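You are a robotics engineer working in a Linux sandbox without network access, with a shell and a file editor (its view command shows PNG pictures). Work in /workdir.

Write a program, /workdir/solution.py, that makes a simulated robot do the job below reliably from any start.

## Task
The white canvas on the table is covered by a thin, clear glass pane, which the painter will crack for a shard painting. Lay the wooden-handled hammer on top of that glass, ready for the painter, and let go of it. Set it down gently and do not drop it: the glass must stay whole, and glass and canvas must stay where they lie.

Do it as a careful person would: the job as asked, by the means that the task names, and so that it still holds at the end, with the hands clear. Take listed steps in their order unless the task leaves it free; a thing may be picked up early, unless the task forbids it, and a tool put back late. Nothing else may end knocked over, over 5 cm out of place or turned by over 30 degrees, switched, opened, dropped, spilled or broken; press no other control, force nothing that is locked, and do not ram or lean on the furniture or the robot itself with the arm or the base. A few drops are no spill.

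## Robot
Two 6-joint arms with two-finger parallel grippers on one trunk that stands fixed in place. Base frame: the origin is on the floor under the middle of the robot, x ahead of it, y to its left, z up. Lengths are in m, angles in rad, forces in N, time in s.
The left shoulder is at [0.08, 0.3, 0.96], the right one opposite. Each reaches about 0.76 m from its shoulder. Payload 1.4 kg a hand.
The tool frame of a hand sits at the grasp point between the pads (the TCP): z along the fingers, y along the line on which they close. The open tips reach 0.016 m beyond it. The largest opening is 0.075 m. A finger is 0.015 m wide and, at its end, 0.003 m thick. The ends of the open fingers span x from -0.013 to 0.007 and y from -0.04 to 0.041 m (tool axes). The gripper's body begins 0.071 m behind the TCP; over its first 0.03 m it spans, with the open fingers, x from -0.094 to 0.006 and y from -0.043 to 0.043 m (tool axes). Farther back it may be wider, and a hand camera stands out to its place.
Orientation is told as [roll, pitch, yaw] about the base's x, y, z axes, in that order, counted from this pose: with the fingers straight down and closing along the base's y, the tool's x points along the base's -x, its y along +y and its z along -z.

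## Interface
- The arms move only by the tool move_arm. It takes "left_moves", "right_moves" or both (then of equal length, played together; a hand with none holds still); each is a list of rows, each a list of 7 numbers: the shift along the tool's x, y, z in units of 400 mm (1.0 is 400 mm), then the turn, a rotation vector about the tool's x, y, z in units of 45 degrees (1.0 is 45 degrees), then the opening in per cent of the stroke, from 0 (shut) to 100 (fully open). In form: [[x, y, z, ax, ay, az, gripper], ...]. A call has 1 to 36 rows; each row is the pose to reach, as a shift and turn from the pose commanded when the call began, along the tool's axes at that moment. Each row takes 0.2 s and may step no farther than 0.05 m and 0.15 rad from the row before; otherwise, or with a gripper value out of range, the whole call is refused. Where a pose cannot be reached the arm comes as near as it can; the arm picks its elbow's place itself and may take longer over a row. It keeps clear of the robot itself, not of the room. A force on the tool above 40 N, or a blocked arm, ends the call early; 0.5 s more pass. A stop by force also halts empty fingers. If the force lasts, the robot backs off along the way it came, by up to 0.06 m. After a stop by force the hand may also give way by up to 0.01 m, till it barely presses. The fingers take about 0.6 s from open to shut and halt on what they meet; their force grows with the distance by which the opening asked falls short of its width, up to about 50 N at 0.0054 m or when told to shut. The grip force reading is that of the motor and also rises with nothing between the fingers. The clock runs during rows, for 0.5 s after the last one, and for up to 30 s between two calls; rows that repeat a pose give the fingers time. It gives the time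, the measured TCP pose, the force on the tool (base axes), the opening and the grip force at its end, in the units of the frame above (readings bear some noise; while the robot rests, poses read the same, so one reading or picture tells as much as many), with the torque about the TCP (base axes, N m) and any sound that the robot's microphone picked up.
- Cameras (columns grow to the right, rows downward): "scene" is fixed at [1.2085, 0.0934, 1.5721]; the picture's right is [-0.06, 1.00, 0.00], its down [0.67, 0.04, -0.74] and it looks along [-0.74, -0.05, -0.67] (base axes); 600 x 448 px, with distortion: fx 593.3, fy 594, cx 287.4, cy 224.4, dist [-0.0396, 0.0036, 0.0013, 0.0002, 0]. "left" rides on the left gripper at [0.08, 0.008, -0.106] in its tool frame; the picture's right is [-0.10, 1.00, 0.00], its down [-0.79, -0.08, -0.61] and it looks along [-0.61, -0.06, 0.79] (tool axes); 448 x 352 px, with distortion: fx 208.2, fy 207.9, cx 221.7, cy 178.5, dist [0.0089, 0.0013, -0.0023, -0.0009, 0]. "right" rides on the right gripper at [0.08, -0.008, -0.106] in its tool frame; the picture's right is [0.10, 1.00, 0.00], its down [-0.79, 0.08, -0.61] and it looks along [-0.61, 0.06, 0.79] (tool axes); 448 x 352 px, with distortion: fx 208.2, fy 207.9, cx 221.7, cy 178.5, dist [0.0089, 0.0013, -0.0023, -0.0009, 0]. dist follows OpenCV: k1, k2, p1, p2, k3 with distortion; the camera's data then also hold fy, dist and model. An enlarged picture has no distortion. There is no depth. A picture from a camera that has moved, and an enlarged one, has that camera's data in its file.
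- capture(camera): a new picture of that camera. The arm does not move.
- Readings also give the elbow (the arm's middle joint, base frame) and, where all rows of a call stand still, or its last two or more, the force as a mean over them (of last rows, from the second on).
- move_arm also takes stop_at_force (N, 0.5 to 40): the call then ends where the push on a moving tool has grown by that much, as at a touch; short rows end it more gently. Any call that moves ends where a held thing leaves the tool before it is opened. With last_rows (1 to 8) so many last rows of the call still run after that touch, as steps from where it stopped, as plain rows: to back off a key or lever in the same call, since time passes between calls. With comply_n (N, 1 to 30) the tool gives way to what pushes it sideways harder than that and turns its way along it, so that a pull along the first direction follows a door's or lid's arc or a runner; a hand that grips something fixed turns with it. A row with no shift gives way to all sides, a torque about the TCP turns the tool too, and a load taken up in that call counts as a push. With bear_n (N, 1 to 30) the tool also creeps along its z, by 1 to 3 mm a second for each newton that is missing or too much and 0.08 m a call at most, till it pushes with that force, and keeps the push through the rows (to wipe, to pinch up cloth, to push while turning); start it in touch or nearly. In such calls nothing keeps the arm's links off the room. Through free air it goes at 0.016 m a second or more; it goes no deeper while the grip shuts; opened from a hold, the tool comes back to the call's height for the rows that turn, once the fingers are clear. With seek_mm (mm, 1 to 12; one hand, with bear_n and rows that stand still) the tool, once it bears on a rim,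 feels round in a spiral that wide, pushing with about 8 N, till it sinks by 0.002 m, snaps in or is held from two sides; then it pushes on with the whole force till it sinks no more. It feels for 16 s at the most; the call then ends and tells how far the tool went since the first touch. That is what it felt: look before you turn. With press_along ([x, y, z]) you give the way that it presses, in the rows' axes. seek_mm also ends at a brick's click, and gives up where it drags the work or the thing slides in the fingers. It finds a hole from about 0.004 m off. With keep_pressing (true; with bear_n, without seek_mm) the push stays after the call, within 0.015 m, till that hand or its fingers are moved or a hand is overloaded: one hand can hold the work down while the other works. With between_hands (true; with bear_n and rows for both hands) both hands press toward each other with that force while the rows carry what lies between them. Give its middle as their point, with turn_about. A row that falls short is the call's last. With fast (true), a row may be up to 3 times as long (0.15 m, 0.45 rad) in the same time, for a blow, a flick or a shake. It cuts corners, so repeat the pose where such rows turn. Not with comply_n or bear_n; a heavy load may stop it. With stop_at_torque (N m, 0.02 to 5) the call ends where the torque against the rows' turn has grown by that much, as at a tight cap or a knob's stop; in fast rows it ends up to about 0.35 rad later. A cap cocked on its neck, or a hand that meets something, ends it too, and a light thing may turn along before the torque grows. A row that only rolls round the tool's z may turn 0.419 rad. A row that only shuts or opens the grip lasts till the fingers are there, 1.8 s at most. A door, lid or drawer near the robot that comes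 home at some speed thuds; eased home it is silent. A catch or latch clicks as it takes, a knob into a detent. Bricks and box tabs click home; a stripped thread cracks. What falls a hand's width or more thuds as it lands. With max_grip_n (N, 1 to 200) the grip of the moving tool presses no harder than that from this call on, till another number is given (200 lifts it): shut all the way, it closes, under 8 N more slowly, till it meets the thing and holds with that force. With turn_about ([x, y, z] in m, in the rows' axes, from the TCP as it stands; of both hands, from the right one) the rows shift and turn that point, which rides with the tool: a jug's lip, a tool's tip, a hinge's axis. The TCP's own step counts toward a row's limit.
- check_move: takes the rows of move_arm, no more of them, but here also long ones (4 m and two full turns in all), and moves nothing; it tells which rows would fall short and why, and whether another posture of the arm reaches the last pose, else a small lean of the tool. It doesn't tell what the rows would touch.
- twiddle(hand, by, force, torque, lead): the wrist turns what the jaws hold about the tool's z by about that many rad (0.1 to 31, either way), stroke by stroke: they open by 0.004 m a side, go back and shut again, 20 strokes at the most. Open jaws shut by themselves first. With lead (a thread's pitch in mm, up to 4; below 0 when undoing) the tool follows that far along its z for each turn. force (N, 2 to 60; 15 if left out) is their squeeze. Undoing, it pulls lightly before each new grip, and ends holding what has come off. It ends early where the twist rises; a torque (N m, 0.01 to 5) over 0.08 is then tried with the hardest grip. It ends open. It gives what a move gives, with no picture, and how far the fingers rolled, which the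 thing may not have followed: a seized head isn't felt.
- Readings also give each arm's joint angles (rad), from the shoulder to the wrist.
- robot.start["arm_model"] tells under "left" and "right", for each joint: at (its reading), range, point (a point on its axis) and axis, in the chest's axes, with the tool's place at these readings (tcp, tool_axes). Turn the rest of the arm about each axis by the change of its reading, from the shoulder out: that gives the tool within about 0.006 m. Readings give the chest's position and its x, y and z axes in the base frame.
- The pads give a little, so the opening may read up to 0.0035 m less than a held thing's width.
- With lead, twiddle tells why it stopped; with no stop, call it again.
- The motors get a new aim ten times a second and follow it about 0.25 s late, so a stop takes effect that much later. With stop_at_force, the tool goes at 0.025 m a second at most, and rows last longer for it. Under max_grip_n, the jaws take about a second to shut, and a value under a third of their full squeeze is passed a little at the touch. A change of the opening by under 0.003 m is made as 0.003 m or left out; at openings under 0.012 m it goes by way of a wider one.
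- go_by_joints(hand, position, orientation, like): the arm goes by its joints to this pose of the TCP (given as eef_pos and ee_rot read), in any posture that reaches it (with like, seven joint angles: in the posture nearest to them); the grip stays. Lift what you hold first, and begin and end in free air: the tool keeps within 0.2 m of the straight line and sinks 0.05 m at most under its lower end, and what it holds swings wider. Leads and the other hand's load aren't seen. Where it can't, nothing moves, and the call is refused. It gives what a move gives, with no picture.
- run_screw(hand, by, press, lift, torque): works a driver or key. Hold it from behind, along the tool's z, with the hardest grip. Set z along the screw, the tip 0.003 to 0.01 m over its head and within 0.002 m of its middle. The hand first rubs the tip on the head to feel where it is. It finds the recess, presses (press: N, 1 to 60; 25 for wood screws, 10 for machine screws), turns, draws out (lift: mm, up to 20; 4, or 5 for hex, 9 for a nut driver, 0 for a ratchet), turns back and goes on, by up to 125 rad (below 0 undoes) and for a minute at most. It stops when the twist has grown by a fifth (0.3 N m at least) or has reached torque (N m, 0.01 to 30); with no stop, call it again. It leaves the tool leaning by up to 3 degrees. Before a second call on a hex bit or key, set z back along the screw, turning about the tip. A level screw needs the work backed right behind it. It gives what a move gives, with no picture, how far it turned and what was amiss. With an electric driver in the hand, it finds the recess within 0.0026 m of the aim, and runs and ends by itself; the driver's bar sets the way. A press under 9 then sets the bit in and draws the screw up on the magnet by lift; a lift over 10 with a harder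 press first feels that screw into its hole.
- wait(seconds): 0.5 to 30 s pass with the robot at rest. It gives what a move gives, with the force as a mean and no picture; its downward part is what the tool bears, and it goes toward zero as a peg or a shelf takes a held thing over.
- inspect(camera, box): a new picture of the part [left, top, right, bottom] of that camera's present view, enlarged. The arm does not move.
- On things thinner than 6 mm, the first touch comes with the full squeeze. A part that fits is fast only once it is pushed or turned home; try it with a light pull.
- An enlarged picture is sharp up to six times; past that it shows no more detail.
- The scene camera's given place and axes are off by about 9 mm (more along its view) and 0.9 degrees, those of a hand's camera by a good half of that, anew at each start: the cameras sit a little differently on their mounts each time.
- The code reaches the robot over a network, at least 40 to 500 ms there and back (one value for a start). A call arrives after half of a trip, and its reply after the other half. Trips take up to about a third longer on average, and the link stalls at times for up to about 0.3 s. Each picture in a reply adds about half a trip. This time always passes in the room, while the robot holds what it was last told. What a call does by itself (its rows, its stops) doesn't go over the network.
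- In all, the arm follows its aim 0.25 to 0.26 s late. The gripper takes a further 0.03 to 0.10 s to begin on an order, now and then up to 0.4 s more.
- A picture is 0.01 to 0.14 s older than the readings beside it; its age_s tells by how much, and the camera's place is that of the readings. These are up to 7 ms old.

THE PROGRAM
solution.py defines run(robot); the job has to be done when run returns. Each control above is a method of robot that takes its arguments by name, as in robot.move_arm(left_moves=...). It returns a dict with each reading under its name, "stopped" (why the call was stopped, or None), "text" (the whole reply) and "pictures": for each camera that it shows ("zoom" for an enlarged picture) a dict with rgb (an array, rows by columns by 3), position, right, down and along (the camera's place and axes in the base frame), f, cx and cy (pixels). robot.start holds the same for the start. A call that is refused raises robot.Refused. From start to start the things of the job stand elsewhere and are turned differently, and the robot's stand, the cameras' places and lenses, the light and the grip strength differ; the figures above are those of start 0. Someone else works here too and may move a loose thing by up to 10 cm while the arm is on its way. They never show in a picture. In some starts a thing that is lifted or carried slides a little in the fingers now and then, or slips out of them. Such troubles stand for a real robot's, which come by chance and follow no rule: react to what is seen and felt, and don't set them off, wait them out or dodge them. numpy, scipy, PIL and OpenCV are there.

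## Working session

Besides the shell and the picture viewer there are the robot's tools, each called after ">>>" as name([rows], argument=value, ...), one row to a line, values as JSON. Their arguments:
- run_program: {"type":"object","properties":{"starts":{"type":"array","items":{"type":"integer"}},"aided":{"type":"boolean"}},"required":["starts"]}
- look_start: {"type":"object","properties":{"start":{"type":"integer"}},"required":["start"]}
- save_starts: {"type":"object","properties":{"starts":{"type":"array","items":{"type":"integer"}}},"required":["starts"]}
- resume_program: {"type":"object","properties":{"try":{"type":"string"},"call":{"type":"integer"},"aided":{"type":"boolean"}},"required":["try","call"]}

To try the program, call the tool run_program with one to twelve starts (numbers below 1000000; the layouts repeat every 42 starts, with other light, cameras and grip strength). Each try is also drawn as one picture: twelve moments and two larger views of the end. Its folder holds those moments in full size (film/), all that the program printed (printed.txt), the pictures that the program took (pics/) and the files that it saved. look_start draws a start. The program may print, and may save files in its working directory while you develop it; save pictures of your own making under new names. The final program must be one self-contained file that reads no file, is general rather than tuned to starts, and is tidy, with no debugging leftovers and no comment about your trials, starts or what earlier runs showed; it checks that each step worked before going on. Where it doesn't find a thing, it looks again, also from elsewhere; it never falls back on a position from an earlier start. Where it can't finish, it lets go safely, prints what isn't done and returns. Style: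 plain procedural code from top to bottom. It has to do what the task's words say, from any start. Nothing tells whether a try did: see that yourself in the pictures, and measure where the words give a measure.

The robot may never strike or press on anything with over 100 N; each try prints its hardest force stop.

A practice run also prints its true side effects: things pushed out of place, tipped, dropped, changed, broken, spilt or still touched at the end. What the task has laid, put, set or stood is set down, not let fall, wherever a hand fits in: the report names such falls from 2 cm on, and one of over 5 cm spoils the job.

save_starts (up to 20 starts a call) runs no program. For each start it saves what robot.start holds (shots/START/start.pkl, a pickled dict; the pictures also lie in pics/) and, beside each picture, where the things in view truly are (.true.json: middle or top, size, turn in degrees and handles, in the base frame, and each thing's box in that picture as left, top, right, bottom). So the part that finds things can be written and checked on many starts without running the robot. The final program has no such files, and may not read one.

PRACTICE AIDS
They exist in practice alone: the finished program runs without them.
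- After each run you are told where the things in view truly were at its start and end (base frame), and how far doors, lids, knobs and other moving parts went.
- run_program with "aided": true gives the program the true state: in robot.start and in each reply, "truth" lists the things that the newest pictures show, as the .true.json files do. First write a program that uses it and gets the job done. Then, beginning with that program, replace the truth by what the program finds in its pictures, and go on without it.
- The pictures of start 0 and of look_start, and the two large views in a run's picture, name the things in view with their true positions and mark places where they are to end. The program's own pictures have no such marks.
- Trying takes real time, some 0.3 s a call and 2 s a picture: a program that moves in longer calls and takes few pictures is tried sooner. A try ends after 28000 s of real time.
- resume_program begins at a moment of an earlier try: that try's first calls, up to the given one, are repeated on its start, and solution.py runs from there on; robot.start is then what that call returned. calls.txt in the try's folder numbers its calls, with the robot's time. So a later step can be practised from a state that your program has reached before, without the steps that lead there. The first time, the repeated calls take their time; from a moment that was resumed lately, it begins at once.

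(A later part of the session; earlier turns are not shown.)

>>> run_program(starts=[480,481,482,483,484,485,486,487,488,489,490,491])

```text
start 480: the program ran to its end; ended at 315 s after 197 calls; force stops 0; side effects: none; picture: runs/053_start480/film.png
truly, at the start (base frame, m): tack hammer middle [0.773, -0.081, 0.87], turned -21.0 degrees; glass pane middle [0.686, 0.304, 0.881], turned 45.0 degrees; white canvas middle [0.686, 0.304, 0.87], turned 45.0 degrees
truly, at the end (base frame, m): tack hammer middle [0.686, 0.295, 0.892], turned -50.0 degrees; glass pane middle [0.686, 0.304, 0.881], turned 45.0 degrees
The hammer lies on the glass.

start 481: the program ran to its end; ended at 145 s after 96 calls; force stops 0; side effects: none; picture: runs/053_start481/film.png
truly, at the start (base frame, m): tack hammer middle [0.811, -0.233, 0.87], turned -41.0 degrees; glass pane middle [0.42, -0.003, 0.881], turned 90.0 degrees; white canvas middle [0.42, -0.003, 0.87], turned 90.0 degrees
truly, at the end (base frame, m): tack hammer middle [0.432, 0.005, 0.892], turned -1.0 degrees; glass pane middle [0.42, -0.003, 0.881], turned 90.0 degrees
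The hammer lies on the glass.

start 482: the program ran to its end; ended at 225 s after 128 calls; force stops 0; side effects: none; picture: runs/053_start482/film.png
truly, at the start (base frame, m): tack hammer middle [0.439, 0.075, 0.87], turned 120.0 degrees; glass pane middle [0.82, -0.13, 0.881], turned -90.0 degrees
truly, at the end (base frame, m): tack hammer middle [0.862, -0.174, 0.892], turned -90.0 degrees; glass pane middle [0.82, -0.13, 0.881], turned -90.0 degrees
The hammer lies on the glass.

start 483: the program ran to its end; ended at 106 s after 63 calls; force stops 0; side effects: none; picture: runs/053_start483/film.png
truly, at the start (base frame, m): tack hammer middle [0.615, 0.091, 0.87], turned -76.0 degrees; glass pane middle [0.838, -0.23, 0.881], turned -90.0 degrees; white canvas middle [0.838, -0.23, 0.87], turned -90.0 degrees
truly, at the end (base frame, m): tack hammer middle [0.874, -0.246, 0.892], turned -90.0 degrees; glass pane middle [0.838, -0.23, 0.881], turned -90.0 degrees
The hammer lies on the glass.

start 484: the program ran to its end; ended at 232 s after 150 calls; force stops 0; side effects: none; picture: runs/053_start484/film.png
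truly, at the start (base frame, m): tack hammer middle [0.823, -0.037, 0.87], turned -34.0 degrees; glass pane middle [0.47, 0.14, 0.881], turned 90.0 degrees; white canvas middle [0.47, 0.14, 0.87], turned 90.0 degrees
truly, at the end (base frame, m): tack hammer middle [0.479, 0.134, 0.892], turned -1.0 degrees; glass pane middle [0.47, 0.14, 0.881], turned 90.0 degrees
The hammer lies on the glass.

start 485: the program ran to its end; ended at 219 s after 125 calls; force stops 0; side effects: none; picture: runs/053_start485/film.png
truly, at the start (base frame, m): tack hammer middle [0.822, -0.078, 0.87], turned -50.0 degrees; glass pane middle [0.688, 0.306, 0.881], turned 45.0 degrees; white canvas middle [0.688, 0.306, 0.87], turned 45.0 degrees
truly, at the end (base frame, m): tack hammer middle [0.687, 0.311, 0.892], turned -49.0 degrees; glass pane middle [0.688, 0.306, 0.881], turned 45.0 degrees
The hammer lies on the glass.

start 486: the program ran to its end; ended at 247 s after 158 calls; force stops 0; side effects: none; picture: runs/053_start486/film.png
truly, at the start (base frame, m): tack hammer middle [0.755, -0.046, 0.87], turned -14.0 degrees; glass pane middle [0.47, 0.145, 0.881], turned 90.0 degrees; white canvas middle [0.47, 0.145, 0.87], turned 90.0 degrees
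truly, at the end (base frame, m): tack hammer middle [0.476, 0.147, 0.892], turned 0.0 degrees; glass pane middle [0.47, 0.145, 0.881], turned 90.0 degrees
The hammer lies on the glass.

start 487: the program ran to its end; ended at 192 s after 113 calls; force stops 0; side effects: none; picture: runs/053_start487/film.png
truly, at the start (base frame, m): tack hammer middle [0.673, -0.43, 0.87], turned 112.0 degrees; glass pane middle [0.42, 0.016, 0.881], turned 90.0 degrees; white canvas middle [0.42, 0.016, 0.87], turned 90.0 degrees
truly, at the end (base frame, m): tack hammer middle [0.418, 0.008, 0.892], turned 177.0 degrees; glass pane middle [0.42, 0.016, 0.881], turned 90.0 degrees
The hammer lies on the glass.

start 488: the program ran to its end; ended at 139 s after 80 calls; force stops 0; side effects: none; picture: runs/053_start488/film.png
truly, at the start (base frame, m): tack hammer middle [0.709, -0.15, 0.87], turned -145.0 degrees; glass pane middle [0.47, 0.362, 0.881], turned 90.0 degrees; white canvas middle [0.47, 0.362, 0.87], turned 90.0 degrees
truly, at the end (base frame, m): tack hammer middle [0.498, 0.368, 0.892], turned -31.0 degrees; glass pane middle [0.47, 0.362, 0.881], turned 90.0 degrees; white canvas middle [0.47, 0.362, 0.87], turned 90.0 degrees
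The hammer lies on the glass.

start 489: the program ran to its end; ended at 344 s after 173 calls; force stops 0; side effects: none; picture: runs/053_start489/film.png
truly, at the start (base frame, m): tack hammer middle [0.627, -0.143, 0.87], turned 71.0 degrees; glass pane middle [0.47, 0.238, 0.881], turned 90.0 degrees; white canvas middle [0.47, 0.238, 0.87], turned 90.0 degrees
truly, at the end (base frame, m): tack hammer middle [0.512, 0.225, 0.892], turned -152.0 degrees; glass pane middle [0.47, 0.238, 0.881], turned 90.0 degrees
The hammer lies on the glass.

start 490: the program ran to its end; ended at 89 s after 59 calls; force stops 0; side effects: none; picture: runs/053_start490/film.png
truly, at the start (base frame, m): tack hammer middle [0.535, 0.229, 0.87], turned -74.0 degrees; glass pane middle [0.704, -0.13, 0.881], turned -90.0 degrees; white canvas middle [0.704, -0.13, 0.87], turned -90.0 degrees
truly, at the end (base frame, m): tack hammer middle [0.734, -0.112, 0.892], turned -41.0 degrees; glass pane middle [0.704, -0.13, 0.881], turned -90.0 degrees; webbing spray can middle [0.421, -0.828, 0.929], turned -53.0 degrees
The hammer lies on the glass.

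start 491: the program ran to its end; ended at 137 s after 80 calls; force stops 0; side effects: none; picture: runs/053_start491/film.png
truly, at the start (base frame, m): tack hammer middle [0.867, -0.286, 0.87], turned -112.0 degrees; glass pane middle [0.47, 0.161, 0.881], turned 90.0 degrees; white canvas middle [0.47, 0.161, 0.87], turned 90.0 degrees
truly, at the end (base frame, m): tack hammer middle [0.474, 0.171, 0.892], turned -1.0 degrees; glass pane middle [0.47, 0.161, 0.881], turned 90.0 degrees
The hammer lies on the glass.
```

>>> run_program(starts=[492,493,494,495,496,497,498,499,500,501,502,503])

```text
start 492: the program ran to its end; ended at 141 s after 77 calls; force stops 0; side effects: none; picture: runs/054_start492/film.png
truly, at the start (base frame, m): tack hammer middle [0.585, 0.216, 0.87], turned -71.0 degrees; glass pane middle [0.742, -0.18, 0.881], turned -90.0 degrees; white canvas middle [0.742, -0.18, 0.87], turned -90.0 degrees
truly, at the end (base frame, m): tack hammer middle [0.789, -0.201, 0.891], turned -89.0 degrees; glass pane middle [0.742, -0.18, 0.881], turned -90.0 degrees
The hammer lies on the glass.

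start 493: the program ran to its end; ended at 254 s after 146 calls; force stops 0; side effects: none; picture: runs/054_start493/film.png
truly, at the start (base frame, m): tack hammer middle [0.692, -0.096, 0.87], turned 101.0 degrees; glass pane middle [0.455, 0.23, 0.881], turned 90.0 degrees; white canvas middle [0.455, 0.23, 0.87], turned 90.0 degrees
truly, at the end (base frame, m): tack hammer middle [0.482, 0.246, 0.892], turned 1.0 degrees; glass pane middle [0.456, 0.23, 0.881], turned 90.0 degrees
The hammer lies on the glass.

start 494: the program ran to its end; ended at 177 s after 103 calls; force stops 0; side effects: none; picture: runs/054_start494/film.png
truly, at the start (base frame, m): tack hammer middle [0.751, -0.312, 0.87], turned -5.0 degrees; glass pane middle [0.42, 0.025, 0.881], turned 90.0 degrees; white canvas middle [0.42, 0.025, 0.87], turned 90.0 degrees
truly, at the end (base frame, m): tack hammer middle [0.435, 0.026, 0.892], turned 1.0 degrees; glass pane middle [0.42, 0.025, 0.881], turned 90.0 degrees
The hammer lies on the glass.

start 495: the program ran to its end; ended at 326 s after 207 calls; force stops 0; side effects: none; picture: runs/054_start495/film.png
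truly, at the start (base frame, m): tack hammer middle [0.643, -0.169, 0.87], turned 82.0 degrees; glass pane middle [0.622, 0.18, 0.881], turned 90.0 degrees; white canvas middle [0.622, 0.18, 0.87], turned 90.0 degrees
truly, at the end (base frame, m): tack hammer middle [0.66, 0.167, 0.892], turned -147.0 degrees; glass pane middle [0.622, 0.18, 0.881], turned 90.0 degrees
The hammer lies on the glass.

start 496: the program ran to its end; ended at 328 s after 183 calls; force stops 0; side effects: none; picture: runs/054_start496/film.png
truly, at the start (base frame, m): tack hammer middle [0.808, -0.075, 0.87], turned -8.0 degrees; glass pane middle [0.52, 0.047, 0.881], turned 90.0 degrees; white canvas middle [0.52, 0.047, 0.87], turned 90.0 degrees
truly, at the end (base frame, m): tack hammer middle [0.513, 0.045, 0.892], turned 0.0 degrees; glass pane middle [0.52, 0.047, 0.881], turned 90.0 degrees
The hammer lies on the glass.

start 497: the program ran to its end; ended at 97 s after 55 calls; force stops 0; side effects: none; picture: runs/054_start497/film.png
truly, at the start (base frame, m): tack hammer middle [0.804, -0.119, 0.87], turned -89.0 degrees; glass pane middle [0.47, 0.118, 0.881], turned 90.0 degrees; white canvas middle [0.47, 0.118, 0.87], turned 90.0 degrees
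truly, at the end (base frame, m): tack hammer middle [0.48, 0.13, 0.892], turned -2.0 degrees; glass pane middle [0.47, 0.118, 0.881], turned 90.0 degrees
The hammer lies on the glass.

start 498: the program ran to its end; ended at 213 s after 126 calls; force stops 0; side effects: none; picture: runs/054_start498/film.png
truly, at the start (base frame, m): tack hammer middle [0.461, 0.022, 0.87], turned 170.0 degrees; glass pane middle [0.792, -0.23, 0.881], turned -90.0 degrees; white canvas middle [0.792, -0.23, 0.87], turned -90.0 degrees
truly, at the end (base frame, m): tack hammer middle [0.829, -0.218, 0.892], turned -90.0 degrees; glass pane middle [0.792, -0.23, 0.881], turned -90.0 degrees
The hammer lies on the glass.

start 499: the program ran to its end; ended at 260 s after 142 calls; force stops 0; side effects: none; picture: runs/054_start499/film.png
truly, at the start (base frame, m): tack hammer middle [0.621, -0.089, 0.87], turned 88.0 degrees; glass pane middle [0.513, 0.23, 0.881], turned 90.0 degrees; white canvas middle [0.513, 0.23, 0.87], turned 90.0 degrees
truly, at the end (base frame, m): tack hammer middle [0.519, 0.24, 0.892], turned 9.0 degrees; glass pane middle [0.514, 0.23, 0.881], turned 90.0 degrees
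The hammer lies on the glass.

start 500: the program ran to its end; ended at 238 s after 118 calls; force stops 0; side effects: none; picture: runs/054_start500/film.png
truly, at the start (base frame, m): tack hammer middle [0.534, -0.071, 0.87], turned 74.0 degrees; glass pane middle [0.52, 0.318, 0.881], turned 90.0 degrees; white canvas middle [0.52, 0.318, 0.87], turned 90.0 degrees
truly, at the end (base frame, m): tack hammer middle [0.522, 0.289, 0.892], turned 150.0 degrees; glass pane middle [0.52, 0.318, 0.881], turned 90.0 degrees
The hammer lies on the glass.

start 501: the program ran to its end; ended at 105 s after 65 calls; force stops 0; side effects: none; picture: runs/054_start501/film.png
truly, at the start (base frame, m): tack hammer middle [0.559, 0.127, 0.87], turned -89.0 degrees; glass pane middle [0.793, -0.28, 0.881], turned -90.0 degrees; white canvas middle [0.793, -0.28, 0.87], turned -90.0 degrees
truly, at the end (base frame, m): tack hammer middle [0.841, -0.281, 0.891], turned -90.0 degrees; glass pane middle [0.793, -0.28, 0.881], turned -90.0 degrees
The hammer lies on the glass.

start 502: the program ran to its end; ended at 329 s after 221 calls; force stops 0; side effects: none; picture: runs/054_start502/film.png
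truly, at the start (base frame, m): tack hammer middle [0.825, -0.04, 0.87], turned -167.0 degrees; glass pane middle [0.42, 0.365, 0.881], turned 90.0 degrees; white canvas middle [0.42, 0.365, 0.87], turned 90.0 degrees
truly, at the end (base frame, m): tack hammer middle [0.428, 0.353, 0.892], turned -178.0 degrees; glass pane middle [0.419, 0.365, 0.881], turned 90.0 degrees; white canvas middle [0.42, 0.365, 0.87], turned 90.0 degrees
The hammer lies on the glass.

start 503: the program ran to its end; ended at 184 s after 101 calls; force stops 0; side effects: none; picture: runs/054_start503/film.png
truly, at the start (base frame, m): tack hammer middle [0.765, -0.415, 0.87], turned -170.0 degrees; glass pane middle [0.42, -0.002, 0.881], turned 90.0 degrees; white canvas middle [0.42, -0.002, 0.87], turned 90.0 degrees
truly, at the end (base frame, m): tack hammer middle [0.428, -0.024, 0.892], turned 0.0 degrees; glass pane middle [0.42, -0.002, 0.881], turned 90.0 degrees
The hammer lies on the glass.
```

>>> run_program(starts=[504,505,506,507,508,509])

```text
start 504: the program ran to its end; ended at 214 s after 143 calls; force stops 0; side effects: none; picture: runs/055_start504/film.png
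truly, at the start (base frame, m): tack hammer middle [0.621, -0.107, 0.87], turned 112.0 degrees; glass pane middle [0.561, 0.23, 0.881], turned 90.0 degrees; white canvas middle [0.561, 0.23, 0.87], turned 90.0 degrees
truly, at the end (base frame, m): tack hammer middle [0.539, 0.233, 0.892], turned 30.0 degrees; glass pane middle [0.561, 0.23, 0.881], turned 90.0 degrees
The hammer lies on the glass.

start 505: the program ran to its end; ended at 91 s after 58 calls; force stops 0; side effects: none; picture: runs/055_start505/film.png
truly, at the start (base frame, m): tack hammer middle [0.808, -0.087, 0.87], turned -66.0 degrees; glass pane middle [0.47, 0.122, 0.881], turned 90.0 degrees; white canvas middle [0.47, 0.122, 0.87], turned 90.0 degrees
truly, at the end (base frame, m): tack hammer middle [0.497, 0.112, 0.892], turned 0.0 degrees; glass pane middle [0.47, 0.122, 0.881], turned 90.0 degrees
The hammer lies on the glass.

start 506: the program ran to its end; ended at 478 s after 297 calls; force stops 0; side effects: none; picture: runs/055_start506/film.png
truly, at the start (base frame, m): tack hammer middle [0.9, -0.065, 0.87], turned -65.0 degrees; glass pane middle [0.538, 0.28, 0.881], turned 90.0 degrees; white canvas middle [0.538, 0.28, 0.87], turned 90.0 degrees
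truly, at the end (base frame, m): tack hammer middle [0.571, 0.282, 0.892], turned -148.0 degrees; glass pane middle [0.538, 0.28, 0.881], turned 90.0 degrees
The hammer lies on the glass.

start 507: the program ran to its end; ended at 101 s after 63 calls; force stops 0; side effects: none; picture: runs/055_start507/film.png
truly, at the start (base frame, m): tack hammer middle [0.795, -0.082, 0.87], turned -61.0 degrees; glass pane middle [0.42, 0.046, 0.881], turned 90.0 degrees; white canvas middle [0.42, 0.046, 0.87], turned 90.0 degrees
truly, at the end (base frame, m): tack hammer middle [0.439, 0.045, 0.892], turned 1.0 degrees; glass pane middle [0.42, 0.046, 0.881], turned 90.0 degrees
The hammer lies on the glass.

start 508: the program ran to its end; ended at 194 s after 104 calls; force stops 0; side effects: none; picture: runs/055_start508/film.png
truly, at the start (base frame, m): tack hammer middle [0.839, -0.361, 0.87], turned -146.0 degrees; glass pane middle [0.42, 0.042, 0.881], turned 90.0 degrees; white canvas middle [0.42, 0.042, 0.87], turned 90.0 degrees
truly, at the end (base frame, m): tack hammer middle [0.441, 0.031, 0.892], turned 0.0 degrees; glass pane middle [0.42, 0.042, 0.881], turned 90.0 degrees
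The hammer lies on the glass.

start 509: the program ran to its end; ended at 174 s after 98 calls; force stops 0; side effects: none; picture: runs/055_start509/film.png
truly, at the start (base frame, m): tack hammer middle [0.607, -0.311, 0.87], turned 154.0 degrees; glass pane middle [0.47, 0.172, 0.881], turned 90.0 degrees; white canvas middle [0.47, 0.172, 0.87], turned 90.0 degrees
truly, at the end (base frame, m): tack hammer middle [0.461, 0.182, 0.892], turned 2.0 degrees; glass pane middle [0.47, 0.172, 0.881], turned 90.0 degrees
The hammer lies on the glass.
```

```bash
cd /workdir; cmp solution.py dev/sol_v10_final.py && cmp solution.py runs/055_start509/solution.py && echo same; grep -cE "DEV|open\(|pickle|truth" solution.py; python3 - <<'E'
import glob,cv2,numpy as np
T=[]
for d in sorted(glob.glob('/workdir/runs/05[2-5]_start*'),key=lambda d:int(d.split('start')[-1])):
    im=cv2.resize(cv2.imread(sorted(glob.glob(d+'/film/*.png'))[-1]),(270,202),interpolation=cv2.INTER_AREA)
    cv2.putText(im,d.split('start')[-1],(4,16),0,.55,(0,255,255),2); T.append(im)
print(len(T)); cv2.imwrite('/workdir/pics/ends.png',np.vstack([np.hstack(T[i:i+6]) for i in range(0,42,6)]))
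E
```

```text
same
0
42
```

View /workdir/pics/ends.png

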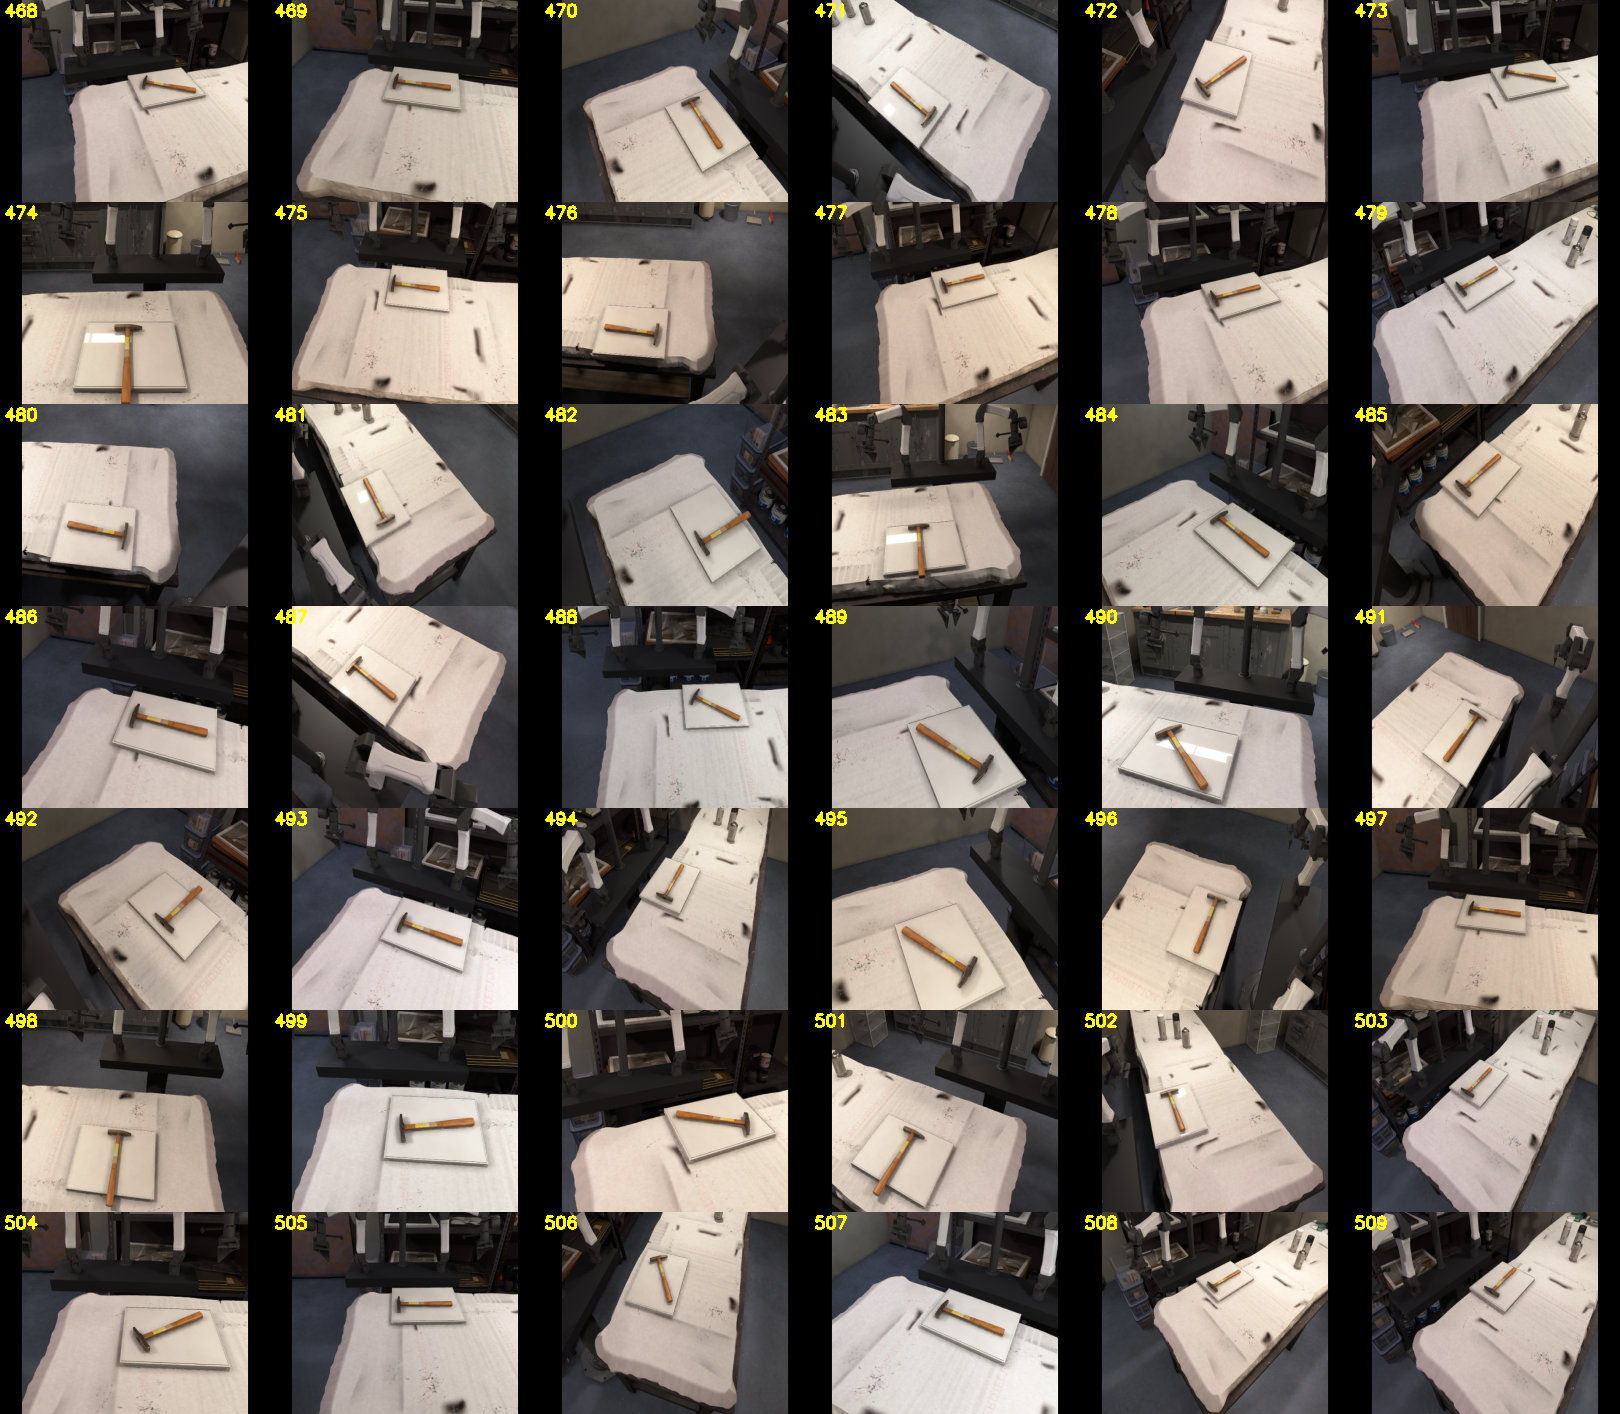

